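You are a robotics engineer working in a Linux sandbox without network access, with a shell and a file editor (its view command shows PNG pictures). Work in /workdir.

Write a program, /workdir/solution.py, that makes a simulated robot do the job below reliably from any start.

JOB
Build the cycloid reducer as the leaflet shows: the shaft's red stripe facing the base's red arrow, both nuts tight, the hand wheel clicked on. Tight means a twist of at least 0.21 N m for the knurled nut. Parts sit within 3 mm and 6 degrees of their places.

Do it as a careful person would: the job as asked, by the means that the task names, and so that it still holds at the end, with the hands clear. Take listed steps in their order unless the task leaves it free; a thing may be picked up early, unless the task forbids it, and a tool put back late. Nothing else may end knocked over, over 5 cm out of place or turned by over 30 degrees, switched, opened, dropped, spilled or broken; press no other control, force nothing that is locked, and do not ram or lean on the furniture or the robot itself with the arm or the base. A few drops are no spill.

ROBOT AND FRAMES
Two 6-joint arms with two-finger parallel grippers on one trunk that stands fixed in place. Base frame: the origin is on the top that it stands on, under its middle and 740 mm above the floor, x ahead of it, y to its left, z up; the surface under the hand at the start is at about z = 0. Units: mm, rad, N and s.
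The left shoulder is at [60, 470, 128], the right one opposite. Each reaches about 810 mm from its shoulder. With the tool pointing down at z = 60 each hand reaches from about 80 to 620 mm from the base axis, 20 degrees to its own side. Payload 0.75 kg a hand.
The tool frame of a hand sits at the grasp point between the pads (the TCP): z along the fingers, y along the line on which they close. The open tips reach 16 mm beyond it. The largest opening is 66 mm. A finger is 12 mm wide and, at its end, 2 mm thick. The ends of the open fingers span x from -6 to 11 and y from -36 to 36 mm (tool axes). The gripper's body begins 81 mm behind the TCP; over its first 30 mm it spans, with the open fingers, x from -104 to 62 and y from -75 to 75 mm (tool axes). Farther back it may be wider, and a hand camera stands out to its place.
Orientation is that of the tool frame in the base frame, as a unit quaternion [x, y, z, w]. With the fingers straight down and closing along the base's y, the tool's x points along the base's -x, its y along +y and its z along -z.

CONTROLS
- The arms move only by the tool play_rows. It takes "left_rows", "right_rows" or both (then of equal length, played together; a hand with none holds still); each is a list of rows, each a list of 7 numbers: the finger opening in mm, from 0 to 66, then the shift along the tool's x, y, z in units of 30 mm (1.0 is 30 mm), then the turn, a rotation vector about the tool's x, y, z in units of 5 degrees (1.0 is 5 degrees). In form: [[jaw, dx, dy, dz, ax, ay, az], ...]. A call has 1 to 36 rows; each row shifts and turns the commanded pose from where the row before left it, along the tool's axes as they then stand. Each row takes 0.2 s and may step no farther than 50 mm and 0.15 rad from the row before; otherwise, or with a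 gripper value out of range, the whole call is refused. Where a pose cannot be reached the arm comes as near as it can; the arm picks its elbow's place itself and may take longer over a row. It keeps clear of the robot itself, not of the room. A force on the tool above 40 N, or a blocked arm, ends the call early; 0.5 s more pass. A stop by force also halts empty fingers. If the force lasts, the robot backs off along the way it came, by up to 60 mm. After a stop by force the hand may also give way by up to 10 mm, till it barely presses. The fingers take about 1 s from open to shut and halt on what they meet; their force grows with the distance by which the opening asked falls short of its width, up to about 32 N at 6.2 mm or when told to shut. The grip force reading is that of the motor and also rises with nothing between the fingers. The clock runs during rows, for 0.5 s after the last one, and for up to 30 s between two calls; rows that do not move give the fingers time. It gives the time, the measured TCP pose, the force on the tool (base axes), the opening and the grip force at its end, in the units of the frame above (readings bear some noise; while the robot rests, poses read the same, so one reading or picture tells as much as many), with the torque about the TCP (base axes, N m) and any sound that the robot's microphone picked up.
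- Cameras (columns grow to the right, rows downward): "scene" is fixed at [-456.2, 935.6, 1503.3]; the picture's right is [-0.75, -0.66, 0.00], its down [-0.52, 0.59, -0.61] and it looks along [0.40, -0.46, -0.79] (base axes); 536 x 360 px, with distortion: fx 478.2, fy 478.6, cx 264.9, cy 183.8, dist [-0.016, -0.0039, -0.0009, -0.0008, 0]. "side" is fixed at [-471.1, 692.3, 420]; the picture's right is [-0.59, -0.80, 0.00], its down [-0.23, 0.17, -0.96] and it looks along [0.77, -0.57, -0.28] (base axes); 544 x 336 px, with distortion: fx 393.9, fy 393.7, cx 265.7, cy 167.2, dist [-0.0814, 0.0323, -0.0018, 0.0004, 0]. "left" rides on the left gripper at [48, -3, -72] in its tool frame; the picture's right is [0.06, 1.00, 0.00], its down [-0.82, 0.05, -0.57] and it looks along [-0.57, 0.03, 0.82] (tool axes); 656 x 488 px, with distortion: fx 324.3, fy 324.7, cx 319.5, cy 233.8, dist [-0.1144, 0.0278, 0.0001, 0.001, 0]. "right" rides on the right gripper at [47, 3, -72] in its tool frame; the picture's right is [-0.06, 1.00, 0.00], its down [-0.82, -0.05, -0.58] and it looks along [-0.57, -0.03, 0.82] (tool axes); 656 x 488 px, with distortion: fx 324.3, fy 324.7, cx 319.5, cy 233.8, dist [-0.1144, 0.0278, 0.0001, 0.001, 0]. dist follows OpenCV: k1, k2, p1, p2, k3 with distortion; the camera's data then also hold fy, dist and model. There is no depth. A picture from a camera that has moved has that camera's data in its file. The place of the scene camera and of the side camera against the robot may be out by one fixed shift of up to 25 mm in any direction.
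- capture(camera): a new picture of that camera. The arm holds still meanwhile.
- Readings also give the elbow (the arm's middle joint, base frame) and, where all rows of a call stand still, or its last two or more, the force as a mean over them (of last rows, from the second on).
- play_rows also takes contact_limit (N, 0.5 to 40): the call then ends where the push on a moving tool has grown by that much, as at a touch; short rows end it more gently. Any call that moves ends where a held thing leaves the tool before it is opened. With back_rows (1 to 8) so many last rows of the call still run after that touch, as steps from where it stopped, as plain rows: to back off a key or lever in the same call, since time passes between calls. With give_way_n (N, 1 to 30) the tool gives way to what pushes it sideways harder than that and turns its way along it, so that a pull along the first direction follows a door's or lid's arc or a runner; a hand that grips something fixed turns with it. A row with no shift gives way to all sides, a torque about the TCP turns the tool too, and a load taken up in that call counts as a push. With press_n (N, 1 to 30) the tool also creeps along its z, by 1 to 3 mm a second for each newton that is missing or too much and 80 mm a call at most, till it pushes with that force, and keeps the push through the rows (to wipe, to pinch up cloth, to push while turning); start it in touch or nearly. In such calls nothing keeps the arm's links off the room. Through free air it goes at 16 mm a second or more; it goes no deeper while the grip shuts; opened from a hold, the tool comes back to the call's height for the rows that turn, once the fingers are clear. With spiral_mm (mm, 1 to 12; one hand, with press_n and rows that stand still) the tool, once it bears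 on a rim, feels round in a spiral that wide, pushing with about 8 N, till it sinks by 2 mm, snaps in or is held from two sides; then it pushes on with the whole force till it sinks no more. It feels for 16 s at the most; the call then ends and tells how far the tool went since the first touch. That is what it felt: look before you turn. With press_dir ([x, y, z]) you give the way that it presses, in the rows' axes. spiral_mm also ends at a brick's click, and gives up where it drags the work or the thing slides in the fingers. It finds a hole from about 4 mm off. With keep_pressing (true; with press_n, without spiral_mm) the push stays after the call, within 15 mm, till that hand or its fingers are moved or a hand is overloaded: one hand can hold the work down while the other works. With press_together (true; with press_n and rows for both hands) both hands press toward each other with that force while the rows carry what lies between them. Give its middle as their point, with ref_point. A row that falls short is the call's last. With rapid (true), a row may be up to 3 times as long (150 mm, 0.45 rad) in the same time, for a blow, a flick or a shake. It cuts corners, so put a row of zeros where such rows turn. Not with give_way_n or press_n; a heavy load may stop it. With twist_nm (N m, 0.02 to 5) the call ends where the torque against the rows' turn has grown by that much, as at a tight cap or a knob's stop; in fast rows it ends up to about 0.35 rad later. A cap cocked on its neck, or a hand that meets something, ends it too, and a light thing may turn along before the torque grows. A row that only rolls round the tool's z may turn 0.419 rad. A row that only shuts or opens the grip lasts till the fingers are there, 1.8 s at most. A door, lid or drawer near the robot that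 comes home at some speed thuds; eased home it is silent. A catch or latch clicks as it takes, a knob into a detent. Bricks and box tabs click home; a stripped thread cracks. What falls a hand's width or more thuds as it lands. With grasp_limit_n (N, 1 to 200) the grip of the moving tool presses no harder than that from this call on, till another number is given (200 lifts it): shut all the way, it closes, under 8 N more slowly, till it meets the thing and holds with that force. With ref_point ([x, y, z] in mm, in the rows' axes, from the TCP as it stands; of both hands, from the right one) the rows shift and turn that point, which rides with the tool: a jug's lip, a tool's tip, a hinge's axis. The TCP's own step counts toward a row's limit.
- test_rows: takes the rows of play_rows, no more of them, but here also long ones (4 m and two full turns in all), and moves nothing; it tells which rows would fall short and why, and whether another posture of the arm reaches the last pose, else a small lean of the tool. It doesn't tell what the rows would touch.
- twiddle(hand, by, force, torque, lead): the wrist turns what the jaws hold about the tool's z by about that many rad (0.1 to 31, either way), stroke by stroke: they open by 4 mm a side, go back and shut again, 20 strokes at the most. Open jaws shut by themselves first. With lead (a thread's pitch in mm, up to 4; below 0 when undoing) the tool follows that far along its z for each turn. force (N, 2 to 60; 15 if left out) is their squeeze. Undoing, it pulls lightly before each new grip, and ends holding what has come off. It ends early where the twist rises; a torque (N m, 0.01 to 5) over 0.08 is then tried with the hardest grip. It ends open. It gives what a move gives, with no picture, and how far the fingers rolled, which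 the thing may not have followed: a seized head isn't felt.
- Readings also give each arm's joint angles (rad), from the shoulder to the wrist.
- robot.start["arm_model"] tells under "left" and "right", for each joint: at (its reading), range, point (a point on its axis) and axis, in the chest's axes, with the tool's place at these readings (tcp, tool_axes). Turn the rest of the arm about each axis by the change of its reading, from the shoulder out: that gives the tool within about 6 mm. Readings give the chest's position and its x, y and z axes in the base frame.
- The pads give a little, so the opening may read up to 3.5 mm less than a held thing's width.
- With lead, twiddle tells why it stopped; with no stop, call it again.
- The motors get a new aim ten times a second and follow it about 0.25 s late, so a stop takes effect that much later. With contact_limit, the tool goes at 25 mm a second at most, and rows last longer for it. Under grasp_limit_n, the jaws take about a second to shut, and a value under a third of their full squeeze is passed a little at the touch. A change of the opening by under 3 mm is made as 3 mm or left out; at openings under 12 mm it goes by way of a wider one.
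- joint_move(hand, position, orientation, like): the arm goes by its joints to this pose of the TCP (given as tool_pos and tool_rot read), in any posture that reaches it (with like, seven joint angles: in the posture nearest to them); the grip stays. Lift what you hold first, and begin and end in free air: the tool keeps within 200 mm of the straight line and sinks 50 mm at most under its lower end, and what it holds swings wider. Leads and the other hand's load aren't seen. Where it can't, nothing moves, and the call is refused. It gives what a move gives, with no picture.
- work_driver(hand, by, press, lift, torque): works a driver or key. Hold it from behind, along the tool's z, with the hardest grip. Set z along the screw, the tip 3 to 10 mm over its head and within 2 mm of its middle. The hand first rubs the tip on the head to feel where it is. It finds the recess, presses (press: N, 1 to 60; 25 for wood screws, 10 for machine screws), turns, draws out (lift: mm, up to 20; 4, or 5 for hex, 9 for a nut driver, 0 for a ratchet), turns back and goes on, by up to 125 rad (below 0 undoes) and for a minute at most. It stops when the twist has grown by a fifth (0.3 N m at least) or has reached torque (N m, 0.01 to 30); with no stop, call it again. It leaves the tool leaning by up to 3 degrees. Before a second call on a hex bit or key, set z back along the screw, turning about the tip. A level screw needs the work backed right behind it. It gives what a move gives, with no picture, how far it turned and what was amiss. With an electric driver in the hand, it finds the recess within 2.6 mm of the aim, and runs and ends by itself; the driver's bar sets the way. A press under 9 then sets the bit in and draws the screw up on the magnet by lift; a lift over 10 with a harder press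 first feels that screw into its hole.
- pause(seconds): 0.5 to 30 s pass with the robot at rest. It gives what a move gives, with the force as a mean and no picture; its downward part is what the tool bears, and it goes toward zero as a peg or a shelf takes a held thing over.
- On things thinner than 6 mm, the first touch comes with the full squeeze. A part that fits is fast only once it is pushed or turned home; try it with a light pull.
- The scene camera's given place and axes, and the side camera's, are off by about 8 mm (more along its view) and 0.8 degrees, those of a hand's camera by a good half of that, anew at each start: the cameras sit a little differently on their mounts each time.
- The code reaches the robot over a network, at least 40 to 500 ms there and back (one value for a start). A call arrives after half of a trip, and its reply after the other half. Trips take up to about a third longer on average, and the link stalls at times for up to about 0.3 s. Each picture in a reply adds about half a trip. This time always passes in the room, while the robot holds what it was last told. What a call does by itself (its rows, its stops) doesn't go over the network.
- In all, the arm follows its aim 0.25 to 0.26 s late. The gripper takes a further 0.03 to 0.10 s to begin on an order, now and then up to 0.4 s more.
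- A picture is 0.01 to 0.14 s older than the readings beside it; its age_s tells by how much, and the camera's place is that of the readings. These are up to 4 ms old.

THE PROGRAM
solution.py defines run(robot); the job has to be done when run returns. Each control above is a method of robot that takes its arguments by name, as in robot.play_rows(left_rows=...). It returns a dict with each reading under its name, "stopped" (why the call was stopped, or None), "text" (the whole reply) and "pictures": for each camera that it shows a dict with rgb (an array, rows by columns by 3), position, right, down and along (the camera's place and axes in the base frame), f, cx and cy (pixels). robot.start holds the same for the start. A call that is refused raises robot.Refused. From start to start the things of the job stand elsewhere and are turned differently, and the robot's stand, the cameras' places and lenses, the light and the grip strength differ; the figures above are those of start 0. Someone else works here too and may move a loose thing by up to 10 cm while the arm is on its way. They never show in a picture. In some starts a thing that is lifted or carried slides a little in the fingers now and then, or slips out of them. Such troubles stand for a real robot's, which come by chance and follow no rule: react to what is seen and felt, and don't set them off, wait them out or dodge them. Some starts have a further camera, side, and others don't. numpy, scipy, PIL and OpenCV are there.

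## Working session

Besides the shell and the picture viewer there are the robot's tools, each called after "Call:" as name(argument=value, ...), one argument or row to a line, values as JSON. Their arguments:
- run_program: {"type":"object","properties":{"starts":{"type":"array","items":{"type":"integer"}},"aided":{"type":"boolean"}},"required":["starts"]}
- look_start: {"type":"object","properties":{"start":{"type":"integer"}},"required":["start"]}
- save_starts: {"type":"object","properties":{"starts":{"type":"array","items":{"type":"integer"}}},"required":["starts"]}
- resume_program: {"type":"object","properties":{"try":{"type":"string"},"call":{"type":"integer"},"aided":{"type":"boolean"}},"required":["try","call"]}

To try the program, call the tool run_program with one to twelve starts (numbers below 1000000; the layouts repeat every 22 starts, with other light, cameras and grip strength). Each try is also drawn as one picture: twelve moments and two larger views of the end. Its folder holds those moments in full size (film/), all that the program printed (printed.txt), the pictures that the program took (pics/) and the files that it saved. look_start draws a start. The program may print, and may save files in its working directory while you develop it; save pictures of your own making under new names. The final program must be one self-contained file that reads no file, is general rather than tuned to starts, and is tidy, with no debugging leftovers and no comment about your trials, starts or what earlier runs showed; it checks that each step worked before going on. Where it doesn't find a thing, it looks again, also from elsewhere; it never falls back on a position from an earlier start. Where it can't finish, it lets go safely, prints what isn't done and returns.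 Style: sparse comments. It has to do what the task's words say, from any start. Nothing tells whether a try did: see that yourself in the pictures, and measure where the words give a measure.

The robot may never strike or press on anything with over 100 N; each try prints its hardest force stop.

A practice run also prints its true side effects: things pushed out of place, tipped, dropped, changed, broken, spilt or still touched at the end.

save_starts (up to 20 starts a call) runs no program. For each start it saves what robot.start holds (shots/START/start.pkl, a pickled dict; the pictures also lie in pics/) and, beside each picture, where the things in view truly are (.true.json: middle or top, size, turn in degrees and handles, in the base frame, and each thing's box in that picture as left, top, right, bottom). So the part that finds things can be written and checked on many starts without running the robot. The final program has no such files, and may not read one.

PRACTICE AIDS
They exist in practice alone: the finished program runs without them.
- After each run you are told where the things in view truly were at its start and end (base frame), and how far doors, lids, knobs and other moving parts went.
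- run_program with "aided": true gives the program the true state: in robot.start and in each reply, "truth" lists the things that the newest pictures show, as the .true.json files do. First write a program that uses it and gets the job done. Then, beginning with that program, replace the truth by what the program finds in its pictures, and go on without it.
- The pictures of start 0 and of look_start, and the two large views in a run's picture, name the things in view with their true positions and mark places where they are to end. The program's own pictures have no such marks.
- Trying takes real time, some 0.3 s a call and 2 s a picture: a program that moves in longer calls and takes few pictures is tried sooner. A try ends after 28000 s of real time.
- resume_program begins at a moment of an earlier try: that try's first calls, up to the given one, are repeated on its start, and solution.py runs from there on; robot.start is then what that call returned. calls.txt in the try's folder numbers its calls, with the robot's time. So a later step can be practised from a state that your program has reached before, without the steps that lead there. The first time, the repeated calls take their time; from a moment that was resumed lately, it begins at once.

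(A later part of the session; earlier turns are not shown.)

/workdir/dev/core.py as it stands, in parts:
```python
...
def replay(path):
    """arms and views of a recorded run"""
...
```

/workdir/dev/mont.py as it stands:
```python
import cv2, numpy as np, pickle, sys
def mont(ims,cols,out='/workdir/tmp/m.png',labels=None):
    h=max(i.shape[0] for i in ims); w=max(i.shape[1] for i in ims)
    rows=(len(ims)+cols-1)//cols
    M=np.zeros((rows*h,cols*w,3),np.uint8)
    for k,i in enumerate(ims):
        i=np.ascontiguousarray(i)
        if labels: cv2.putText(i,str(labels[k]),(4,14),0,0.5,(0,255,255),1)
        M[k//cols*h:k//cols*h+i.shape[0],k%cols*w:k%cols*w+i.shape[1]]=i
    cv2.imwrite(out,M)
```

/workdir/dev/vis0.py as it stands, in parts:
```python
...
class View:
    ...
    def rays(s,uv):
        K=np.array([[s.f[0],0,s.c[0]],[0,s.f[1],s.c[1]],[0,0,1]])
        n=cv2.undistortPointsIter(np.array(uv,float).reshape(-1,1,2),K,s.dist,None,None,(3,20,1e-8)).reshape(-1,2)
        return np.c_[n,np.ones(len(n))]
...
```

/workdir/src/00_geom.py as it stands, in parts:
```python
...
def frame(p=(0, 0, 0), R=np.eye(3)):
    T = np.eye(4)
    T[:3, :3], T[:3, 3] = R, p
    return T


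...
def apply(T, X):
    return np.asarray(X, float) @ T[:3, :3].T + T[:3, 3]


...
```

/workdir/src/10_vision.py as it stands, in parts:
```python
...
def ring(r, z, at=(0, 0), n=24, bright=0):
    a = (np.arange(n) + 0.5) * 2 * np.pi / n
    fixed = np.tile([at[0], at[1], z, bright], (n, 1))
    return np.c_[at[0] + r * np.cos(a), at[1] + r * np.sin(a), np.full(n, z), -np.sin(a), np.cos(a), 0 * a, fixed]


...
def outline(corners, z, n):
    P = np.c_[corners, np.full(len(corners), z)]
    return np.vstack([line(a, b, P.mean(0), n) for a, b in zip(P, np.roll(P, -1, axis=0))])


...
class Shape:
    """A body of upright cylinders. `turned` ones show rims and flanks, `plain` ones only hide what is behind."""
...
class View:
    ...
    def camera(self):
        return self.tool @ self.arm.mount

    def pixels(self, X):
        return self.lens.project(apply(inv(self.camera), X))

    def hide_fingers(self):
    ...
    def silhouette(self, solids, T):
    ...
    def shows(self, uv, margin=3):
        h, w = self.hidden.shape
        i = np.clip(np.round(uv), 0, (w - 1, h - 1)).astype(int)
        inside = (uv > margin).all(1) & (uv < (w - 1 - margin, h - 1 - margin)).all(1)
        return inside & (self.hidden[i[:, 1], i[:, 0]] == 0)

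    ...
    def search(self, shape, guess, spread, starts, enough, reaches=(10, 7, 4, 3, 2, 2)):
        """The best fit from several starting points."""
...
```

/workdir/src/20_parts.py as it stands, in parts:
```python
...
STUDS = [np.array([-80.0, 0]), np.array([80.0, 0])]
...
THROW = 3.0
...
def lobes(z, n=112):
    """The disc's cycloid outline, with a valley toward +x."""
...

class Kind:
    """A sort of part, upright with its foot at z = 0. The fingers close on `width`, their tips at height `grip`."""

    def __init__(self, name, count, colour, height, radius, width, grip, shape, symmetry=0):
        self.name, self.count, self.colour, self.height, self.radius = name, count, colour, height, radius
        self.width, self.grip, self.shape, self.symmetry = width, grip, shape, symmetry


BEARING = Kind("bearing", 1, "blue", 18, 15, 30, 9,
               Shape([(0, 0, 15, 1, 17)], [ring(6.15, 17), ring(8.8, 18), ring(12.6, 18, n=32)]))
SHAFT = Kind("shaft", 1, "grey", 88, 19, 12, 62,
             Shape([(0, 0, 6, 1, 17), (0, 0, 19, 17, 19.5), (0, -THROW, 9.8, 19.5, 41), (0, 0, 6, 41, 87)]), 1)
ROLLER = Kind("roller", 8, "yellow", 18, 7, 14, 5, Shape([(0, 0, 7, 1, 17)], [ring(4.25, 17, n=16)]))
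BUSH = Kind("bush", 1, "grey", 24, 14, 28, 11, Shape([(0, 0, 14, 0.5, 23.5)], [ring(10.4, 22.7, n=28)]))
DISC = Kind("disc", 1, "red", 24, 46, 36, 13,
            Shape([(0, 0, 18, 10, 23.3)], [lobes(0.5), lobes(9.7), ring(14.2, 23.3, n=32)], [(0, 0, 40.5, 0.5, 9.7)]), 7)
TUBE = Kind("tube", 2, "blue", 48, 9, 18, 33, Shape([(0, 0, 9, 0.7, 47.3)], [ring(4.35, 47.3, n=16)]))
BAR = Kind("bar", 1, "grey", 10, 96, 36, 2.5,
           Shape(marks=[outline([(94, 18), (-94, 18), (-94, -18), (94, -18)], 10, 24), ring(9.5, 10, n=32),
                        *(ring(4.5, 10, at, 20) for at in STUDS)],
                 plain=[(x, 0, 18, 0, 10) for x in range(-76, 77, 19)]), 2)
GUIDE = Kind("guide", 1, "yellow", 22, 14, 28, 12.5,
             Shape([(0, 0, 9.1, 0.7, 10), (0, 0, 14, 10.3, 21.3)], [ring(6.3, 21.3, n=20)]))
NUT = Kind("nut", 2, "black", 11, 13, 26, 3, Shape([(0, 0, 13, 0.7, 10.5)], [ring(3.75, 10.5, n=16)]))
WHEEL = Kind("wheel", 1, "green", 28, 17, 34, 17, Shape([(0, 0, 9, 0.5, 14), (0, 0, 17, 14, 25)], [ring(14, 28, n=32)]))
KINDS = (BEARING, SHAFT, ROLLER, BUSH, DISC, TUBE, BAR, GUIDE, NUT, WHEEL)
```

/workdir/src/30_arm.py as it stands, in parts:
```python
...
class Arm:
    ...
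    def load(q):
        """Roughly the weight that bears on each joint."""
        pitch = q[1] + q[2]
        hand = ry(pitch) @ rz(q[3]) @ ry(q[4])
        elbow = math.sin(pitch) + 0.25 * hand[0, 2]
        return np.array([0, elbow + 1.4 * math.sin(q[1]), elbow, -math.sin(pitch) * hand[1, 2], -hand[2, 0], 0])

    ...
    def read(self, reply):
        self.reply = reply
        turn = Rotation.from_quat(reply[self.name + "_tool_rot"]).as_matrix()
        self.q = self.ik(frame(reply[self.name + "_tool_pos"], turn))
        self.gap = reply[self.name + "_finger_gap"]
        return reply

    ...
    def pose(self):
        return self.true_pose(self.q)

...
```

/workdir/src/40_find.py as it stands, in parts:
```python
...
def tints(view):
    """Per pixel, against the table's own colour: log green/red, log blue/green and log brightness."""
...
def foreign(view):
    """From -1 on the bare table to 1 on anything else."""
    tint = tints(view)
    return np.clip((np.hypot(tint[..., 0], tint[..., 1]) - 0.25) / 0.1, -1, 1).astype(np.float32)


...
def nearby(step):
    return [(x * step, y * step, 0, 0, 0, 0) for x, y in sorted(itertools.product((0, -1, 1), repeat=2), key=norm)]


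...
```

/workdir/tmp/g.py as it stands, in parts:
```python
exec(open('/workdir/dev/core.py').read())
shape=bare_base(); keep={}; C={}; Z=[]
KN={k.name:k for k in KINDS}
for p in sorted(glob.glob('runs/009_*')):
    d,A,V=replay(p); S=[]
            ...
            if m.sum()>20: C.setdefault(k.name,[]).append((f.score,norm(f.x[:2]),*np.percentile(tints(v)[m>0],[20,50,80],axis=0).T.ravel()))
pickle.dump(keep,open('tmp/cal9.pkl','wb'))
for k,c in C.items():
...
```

```bash
cd /workdir; cat > src/41_spot.py <<'EOF'

def colour_masks(view):
    u, v, light = np.moveaxis(tints(view), 2, 0)
    red = (u < -0.9) & (v > -0.3)
    grey = (u < -0.24) & (abs(v) < 0.22) & ~red
    masks = dict(red=red, yellow=(v < -0.25) & (u < -0.05), green=(v < -0.25) & (u >= -0.05), blue=(v > 0.2) & ~red,
                 grey=grey, black=grey & (light < -0.45), white=grey & (light > 0.1))
    masks["steel"] = grey | red
    return {name: mask & (view.hidden == 0) for name, mask in masks.items()}


def on_level(view, uv, z):
    ray = view.camera[:3, :3] @ view.lens.rays[int(round(uv[1])), int(round(uv[0]))]
    return view.camera[:3, 3] + ray * (z - view.camera[2, 3]) / min(ray[2], -1e-3)


class Spot:
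    """A part of some kind as seen in one picture."""

    def __init__(self, kind, pose, merit, view):
        self.kind, self.pose, self.merit, self.view = kind, pose, merit, view


def judge(view, masks, kind, fit, blob):
    """From 0 to 1: how well edges, colour and extent speak for this part at this pose."""
    body = view.silhouette(kind.shape.solids, fit.pose) > 0
    shown = body & (view.hidden == 0)
    if shown.sum() < 0.6 * body.sum() or not shown.any():
        return 0
    if kind.colour != "blue" and masks["blue"][shown].mean() > 0.12:
        return 0
    if kind is SHAFT and masks["red"][shown].sum() < 3:
        return 0
    within = cv2.dilate(body.astype(np.uint8), np.ones((5, 5), np.uint8))[blob].mean()
    return fit.score * min(1, masks[kind.colour][shown].mean() / kind.share) * min(1, within / 0.9)


def spot_parts(view, kinds, near=None, within=130):
    """The upright parts of these kinds that a picture shows on the table."""
    masks, spots = colour_masks(view), []
    for colour in {kind.colour for kind in kinds}:
        mask = cv2.morphologyEx(masks[colour].astype(np.uint8), cv2.MORPH_CLOSE, np.ones((3, 3), np.uint8))
        count, labels, stats, middles = cv2.connectedComponentsWithStats(mask)
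        for i, kind in itertools.product(range(1, count), kinds):
            if kind.colour != colour or stats[i, cv2.CC_STAT_AREA] < 25:
                continue
            at = on_level(view, middles[i], kind.level + kind.middle)
            way = at - view.camera[:3, 3]
            if norm(way) > 560 or norm(way[:2]) > -1.4 * way[2] or (near is not None and norm(at[:2] - near) > within):
                continue
            guess = frame((at[0], at[1], kind.level))
            if not 0.4 * kind.share < stats[i, cv2.CC_STAT_AREA] / (view.silhouette(kind.shape.solids, guess).sum() + 1) < 1.7:
                continue
            fit = fit_upright(view, kind, guess)
            merit = judge(view, masks, kind, fit, labels == i)
            if merit > 0.3:
                spots.append(Spot(kind, fit.pose, merit, view))
    return spots


def fit_upright(view, kind, guess):
    reach = float(np.clip(1500 / norm(guess[:3, 3] - view.camera[:3, 3]), 4, 10))
    if kind.symmetry:
        turns = np.arange(0, 360 / kind.symmetry, {DISC: 10.3, SHAFT: 60}.get(kind, 10))
        fits = [view.fit(kind.shape, guess @ frame(R=rz(math.radians(a))), (6, 6, 0, 0, 0, 10), (reach, 4, 3, 2)) for a in turns]
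        guess = max(fits, key=lambda f: f.score).pose
    spread = (6, 6, 1, 0, 0, 10 if kind.symmetry else 0)
    return view.search(kind.shape, guess, spread, nearby(min(4, kind.radius / 3)), 0.8, (reach, 4, 3, 2, 2))


def find_leaflet(views):
    """Upright cylinders that hold the leaning leaflet: found by the white strip whose foot borders on the table."""
    xs, ys = np.arange(400, 720, 5), np.arange(-600, 600, 5)
    grid = np.dstack([*np.meshgrid(xs, ys), np.zeros((len(ys), len(xs)))]).reshape(-1, 3)
    white, table = np.zeros((2, len(grid)), bool)
    for view in views:
        uv = view.pixels(grid)
        shown = view.shows(uv) & (apply(inv(view.camera), grid)[:, 2] > 100)
        col, row = np.round(uv[shown]).astype(int).T
        white[shown] |= colour_masks(view)["white"][row, col]
        table[shown] |= foreign(view)[row, col] < -0.9
    shape = (len(ys), len(xs))
    labels, count = ndimage.label(ndimage.binary_opening(
        ndimage.binary_closing(white.reshape(shape), iterations=3) & ~table.reshape(shape), iterations=2))
    if count == 0:
        return np.zeros((0, 5))
    sheet = labels == np.bincount(labels.ravel())[1:].argmax() + 1
    y, x = ys[sheet.any(1)], xs[sheet.argmax(1)][sheet.any(1)]
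    pairs = [(i, j) for i in range(0, len(y), 3) for j in range(i + 8, len(y), 3)]
    slopes = [(i, (x[j] - x[i]) / (y[j] - y[i])) for i, j in pairs]
    straight = [(abs(x - x[i] - s * (y - y[i])) < 9) for i, s in slopes if abs(s) < 0.8]
    if not straight:
        return np.zeros((0, 5))
    foot = max(straight, key=np.sum)
    slope, offset = np.polyfit(y[foot], x[foot], 1)
    back = np.array([1, -slope]) / math.hypot(1, slope)
    return np.array([(*((offset + slope * t, t) + back * d), 20, 0, 1.45 * (d - 5))
                     for t in np.arange(y[foot].min() + 5, y[foot].max() + 10, 20) for d in range(20, 190, 20)])

EOF
python3 - <<'EOF'
s=open('/workdir/src/20_parts.py').read()
a=s.index("class Kind")
s=s[:a]+'''class Kind:
    """A sort of part, upright with its foot at z = 0.

    `share` of its picture has its colour, around the height `middle`; it waits at the height `level`. The fingers
    close on `width` with their tips at the height `grip`. `symmetry` counts its equal turns, 0 for a round one.
    """

    def __init__(self, name, shape, colour, share, middle, height, radius, width=0, grip=0, count=1, symmetry=0, level=0):
        self.name, self.shape, self.colour, self.share, self.middle = name, shape, colour, share, middle
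        self.height, self.radius, self.width, self.grip = height, radius, width, grip
        self.count, self.symmetry, self.level = count, symmetry, level


BEARING = Kind("bearing", Shape([(0, 0, 15, 1, 17)], [ring(6.15, 17), ring(8.8, 18), ring(12.6, 18, n=32)]),
               "blue", 0.15, middle=18, height=18, radius=15, width=30, grip=9)
SHAFT = Kind("shaft", Shape([(0, 0, 6, 1, 17), (0, 0, 19, 17, 19.5), (0, -THROW, 9.8, 19.5, 41), (0, 0, 6, 41, 87)]),
             "steel", 0.5, middle=28, height=88, radius=19, width=12, grip=62, symmetry=1)
ROLLER = Kind("roller", Shape([(0, 0, 7, 1, 17)], [ring(4.25, 17, n=16)]),
              "yellow", 0.5, middle=11, height=18, radius=7, width=14, grip=5, count=8)
BUSH = Kind("bush", Shape([(0, 0, 14, 0.5, 23.5)], [ring(10.4, 22.7, n=28)]),
            "white", 0.2, middle=23, height=24, radius=14, width=28, grip=11)
DISC = Kind("disc", Shape([(0, 0, 18, 10, 23.3)], [lobes(0.5), lobes(9.7), ring(14.2, 23.3, n=32)], [(0, 0, 40.5, 0.5, 9.7)]),
            "red", 0.7, middle=7, height=24, radius=46, width=36, grip=13, symmetry=7)
TUBE = Kind("tube", Shape([(0, 0, 9, 0.7, 47.3)], [ring(4.35, 47.3, n=16)]),
            "blue", 0.7, middle=27, height=48, radius=9, width=18, grip=33, count=2)
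BAR = Kind("bar", Shape(marks=[outline([(94, 18), (-94, 18), (-94, -18), (94, -18)], 10, 24), ring(9.5, 10, n=32),
                               *(ring(4.5, 10, at, 20) for at in STUDS)],
                        plain=[(x, 0, 18, 0, 10) for x in range(-76, 77, 19)]),
           "grey", 0.7, middle=5, height=10, radius=96, width=36, grip=2.5, symmetry=2, level=12)
GUIDE = Kind("guide", Shape([(0, 0, 9.1, 0.7, 10), (0, 0, 14, 10.3, 21.3)], [ring(6.3, 21.3, n=20)]),
             "yellow", 0.6, middle=16, height=22, radius=14, width=28, grip=12.5)
NUT = Kind("nut", Shape([(0, 0, 13, 0.7, 10.5)], [ring(3.75, 10.5, n=16)]),
           "black", 0.5, middle=6, height=11, radius=13, width=26, grip=3, count=2)
WHEEL = Kind("wheel", Shape([(0, 0, 9, 0.5, 14), (0, 0, 17, 14, 25)], [ring(14, 28, n=32)]),
             "green", 0.6, middle=21, height=28, radius=17, width=34, grip=17)
STAND = Kind("stand", Shape(marks=[outline([(32, 21), (-32, 21), (-32, -21), (32, -21)], 22, 14), ring(7, 22)],
                            plain=[(x, y, 12, 0, 22) for x in (-21, 0, 21) for y in (-10, 10)]),
             "white", 0.6, middle=20, height=22, radius=38, symmetry=2)
KINDS = (BEARING, SHAFT, ROLLER, BUSH, DISC, TUBE, BAR, GUIDE, NUT, WHEEL, STAND)

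'''
open('/workdir/src/20_parts.py','w').write(s)
EOF
cat > tmp/h.py <<'EOF'
exec(open('/workdir/dev/core.py').read())
keep=pickle.load(open('tmp/cal9.pkl','rb')); ims=[]; ALL={}
for p in sorted(glob.glob('runs/009_*')):
    d,A,V=replay(p); S=[]; t=time.time()
    for h,a in A.items(): a.errors,a.mount=keep[p][1][h]
    for v in V: v.hide_fingers(); S+=spot_parts(v,KINDS)
    L=find_leaflet(V)
    S.sort(key=lambda s:-s.merit); G=[]
    for s in S:
        g=[g for g in G if norm(g[0].pose[:2,3]-s.pose[:2,3])<18]
        if g: g[0].append(s)
        else: G.append([s])
    out=[]
    for k in KINDS:
        gs=[g for g in G if g[0].kind is k]
        out.append(k.name[:4]+':'+','.join(f"{g[0].merit*100:.0f}x{sum(s.kind is k for s in g)}"+('' if i<k.count else f'({g[0].pose[0,3]:.0f},{g[0].pose[1,3]:.0f})') for i,g in enumerate(gs) if k is not ROLLER or i>5))
    print(p[-2:],*out,'leaf',L[[0,-9],:2].round(0).ravel() if len(L) else None,f'{time.time()-t:.0f}s')
EOF
python3 tmp/h.py
```

```text
22 bear:83x4,42x1(4,-1),34x1(524,102) shaf:58x2 roll:70x3,67x4,49x5(476,190),34x1(531,34) bush:95x3,42x2(512,-98),42x2(531,-104),41x2(327,-228),40x1(627,191),38x1(574,140),34x1(612,216),33x1(517,-43) disc:69x2 tube:97x2,96x4 bar:95x3,54x1(-66,-108),45x1(656,-573),41x1(770,-305),41x1(341,-181) guid:93x5 nut:81x3,73x2,56x6(252,68),35x1(493,84),34x1(504,106),34x1(291,101) whee:56x6 stan:56x6,42x1(-84,-393),39x1(337,-118),32x1(497,-146),30x1(481,212) leaf [ 512. -163.  479.  237.] 20s
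23 bear:78x4,35x1(8,-13),31x1(552,64) shaf: roll:91x5,89x2,46x2(509,120),38x1(584,44),31x1(586,-49) bush:94x4,52x1(668,115),51x4(152,25),43x1(-68,-409),34x1(594,-140),33x1(604,-184),30x1(571,56) disc:60x5 tube:98x5,97x5 bar:93x4,44x1(629,526),40x1(568,-201) guid:91x3 nut:72x2,56x1,43x3(357,-172),36x1(583,7),34x1(663,-59),34x1(355,95) whee:64x4 stan:53x2,50x5(352,57),44x1(503,140),39x1(342,-289) leaf [ 593. -231.  507.  149.] 17s
25 bear:92x2,37x1(-18,-8),31x1(1,-11) shaf:67x3 roll:85x4,77x1,57x1(466,-76),35x2(435,115),30x1(468,33) bush:92x1,59x1(283,-125),47x2(115,151),46x5(457,-144),45x3(448,-176),41x2(447,-194),40x1(460,-222),34x1(519,38),34x1(217,-45),33x1(105,169),33x1(66,-648),33x1(-24,-33),32x1(277,-172),32x1(471,-187),31x1(423,142),31x1(299,-7) disc:64x6 tube:99x4,98x5 bar:94x4,37x1(723,-327) guid:89x2,70x1(599,-125),61x1(605,-80),49x1(546,-58) nut:81x2,64x4,46x4(244,49),44x2(251,31),41x1(197,18),38x1(236,86),31x1(202,46) whee:41x2 stan:52x4,41x1(288,225) leaf [ 444. -255.  440.  145.] 19s
26 bear:73x4 shaf:66x3,40x1(442,159) roll:92x4,91x1,48x1(554,67),46x1(600,-3) bush:100x5,45x1(587,-93),44x1(686,0),34x2(571,-210),33x1(-20,-29),30x1(573,-185) disc:50x2 tube:99x6,97x6 bar:96x4,57x1(-65,-104) guid:90x4 nut:71x2,63x5,56x1(351,88),51x4(253,-159),35x1(255,-119) whee:54x4 stan:57x4,47x1(342,-299),32x1(-70,392),32x1(-86,-393),31x1(338,-387) leaf [ 555. -285.  558.  115.] 16s
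27 bear:64x3,35x1(2,-9),31x1(602,112),31x1(587,97),31x1(561,36) shaf:32x1 roll:91x6,88x7,48x1(626,70),45x1(605,45) bush:98x6,58x2(221,-75),45x1(540,-36),40x1(368,166),38x2(530,-77),36x2(320,-376) disc:56x3 tube:91x4,75x2 bar:87x4,57x1(777,333),55x1(578,198),47x1(519,-730),40x1(554,159) guid:88x4 nut:71x2,62x4,47x1(349,134) whee:70x5 stan:57x5,47x1(501,-153),44x1(351,89),34x1(269,-124),30x1(330,-356) leaf [ 499. -150.  597.  230.] 19s
31 bear:89x3,40x1(6,-10),36x2(562,131),36x1(597,179),33x1(567,113),33x1(601,216) shaf:60x5 roll:92x3,84x4,55x1(617,181),49x1(606,128),46x2(576,299) bush:98x4,46x1(585,123),44x2(541,29),40x1(326,-127),36x1(321,-229),30x1(529,-24) disc:56x3 tube:97x4,96x4 bar:92x2,68x1(531,154),47x2(341,-148),44x1(338,-185) guid:92x6 nut:67x4,57x5,51x1(-41,23),49x5(275,100),45x2(340,171),41x1(280,78),36x1(-1,37) whee:43x1 stan:52x6,48x1(-64,375),39x1(367,-680),31x1(-86,-398),30x1(336,-207) leaf [501. -64. 587. 336.] 17s
32 bear:83x4,39x1(-7,-8) shaf:69x6 roll:78x4,77x2,56x1(683,-100),41x4(490,117),36x1(536,-53),35x1(537,51) bush:98x3,42x1(596,58),39x3(523,-157),38x1(525,-208),36x1(522,-101),36x1(304,-219),35x3(528,-139),34x1(-28,-32),32x1(525,-183),31x1(304,-128),30x1(224,-583) disc:56x3 tube:90x3,81x2 bar:84x4,41x1(762,335) guid:78x2,49x1(640,-34) nut:73x3,69x5,49x6(286,95),34x1(247,80),34x1(550,-103),31x1(330,195) whee:55x4 stan:57x5,56x1(331,-98),44x1(475,155),42x1(-82,-399),39x1(493,139),37x1(340,240),32x1(331,-203),32x1(371,-675) leaf [ 507. -244.  490.  156.] 21s
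36 bear:77x2,35x1(580,94),33x1(8,-14) shaf:70x1 roll:89x5,88x2,52x4(542,182),34x1(580,22) bush:95x3,48x3(540,-112),33x1(121,114),33x1(530,-51) disc:64x2 tube:99x4,82x3 bar:94x3,40x1(-65,126),36x1(628,-571) guid:73x4 nut:79x4,73x4,46x3(198,103),41x1(193,126),37x1(545,79),37x1(244,86),34x1(559,98),34x2(242,116),33x1(535,56) whee:55x4 stan:56x6,42x2(502,-169),40x1(337,-118),36x1(-79,-401) leaf [ 514. -177.  550.  223.] 20s
39 bear:80x3,42x1(8,-9),36x1(119,123),34x1(-56,-82),33x1(566,-168) shaf:70x5,32x1(307,129) roll:89x2,86x2,59x1(613,-130),48x2(581,-17),36x1(595,-107) bush:95x4,48x1(369,-850),45x1(682,-435),38x1(770,-361),38x1(762,-415),36x1(-79,400),36x1(-18,-36),33x1(-82,-66),32x1(-96,-397) disc:64x5 tube:99x5,97x2 bar:94x4 guid:89x3,34x1(77,625) nut:67x1,67x4,65x4(235,-377),62x1(337,-208),60x4(293,-109),46x1(294,-130),32x1(497,537) whee:56x4 stan:57x6,44x2(345,-297),42x1(732,-389) leaf [ 479. -366.  603.   34.] 17s
42 bear:75x3,44x1(9,-12),34x1(-11,-2) shaf:61x2 roll:86x3,86x2,42x1(546,92),37x1(587,21) bush:100x3,57x1(547,147),53x1(572,-69),51x1(345,87),40x1(536,122),39x1(674,28),38x1(561,-151),34x1(-19,-35),34x1(558,-203) disc:68x3 tube:97x4,95x2 bar:90x3,39x1(770,-366) guid:78x3 nut:71x2,61x5,47x3(294,-110),47x3(292,-88),46x1(491,535),45x1(235,-100) whee:63x5 stan:49x5 leaf [ 528. -266.  553.  134.] 17s
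```

```bash
cd /workdir; cat > tmp/i.py <<'EOF'
exec(open('/workdir/dev/core.py').read())
keep=pickle.load(open('tmp/cal9.pkl','rb')); ims=[]
for p in sorted(glob.glob('runs/009_*')):
    d,A,V=replay(p)
    for h,a in A.items(): a.errors,a.mount=keep[p][1][h]
    t=d['start']['truth'][2]; n=0
    for v in V:
        v.hide_fingers(); uv=v.pixels(np.array([t['centre']]))
        if v.shows(uv,40)[0] and n<3 and norm(v.camera[:3,3]-t['centre'])<450:
            x,y=np.round(uv[0]).astype(int); n+=1
            ims.append(cv2.resize((255*(v.rgb[y-40:y+40,x-40:x+40,::-1]/255.)**.7).astype(np.uint8),None,fx=2.5,fy=2.5,interpolation=cv2.INTER_CUBIC))
mont(ims[:24],8)
EOF
python3 tmp/i.py
```

```text
(no output)
```

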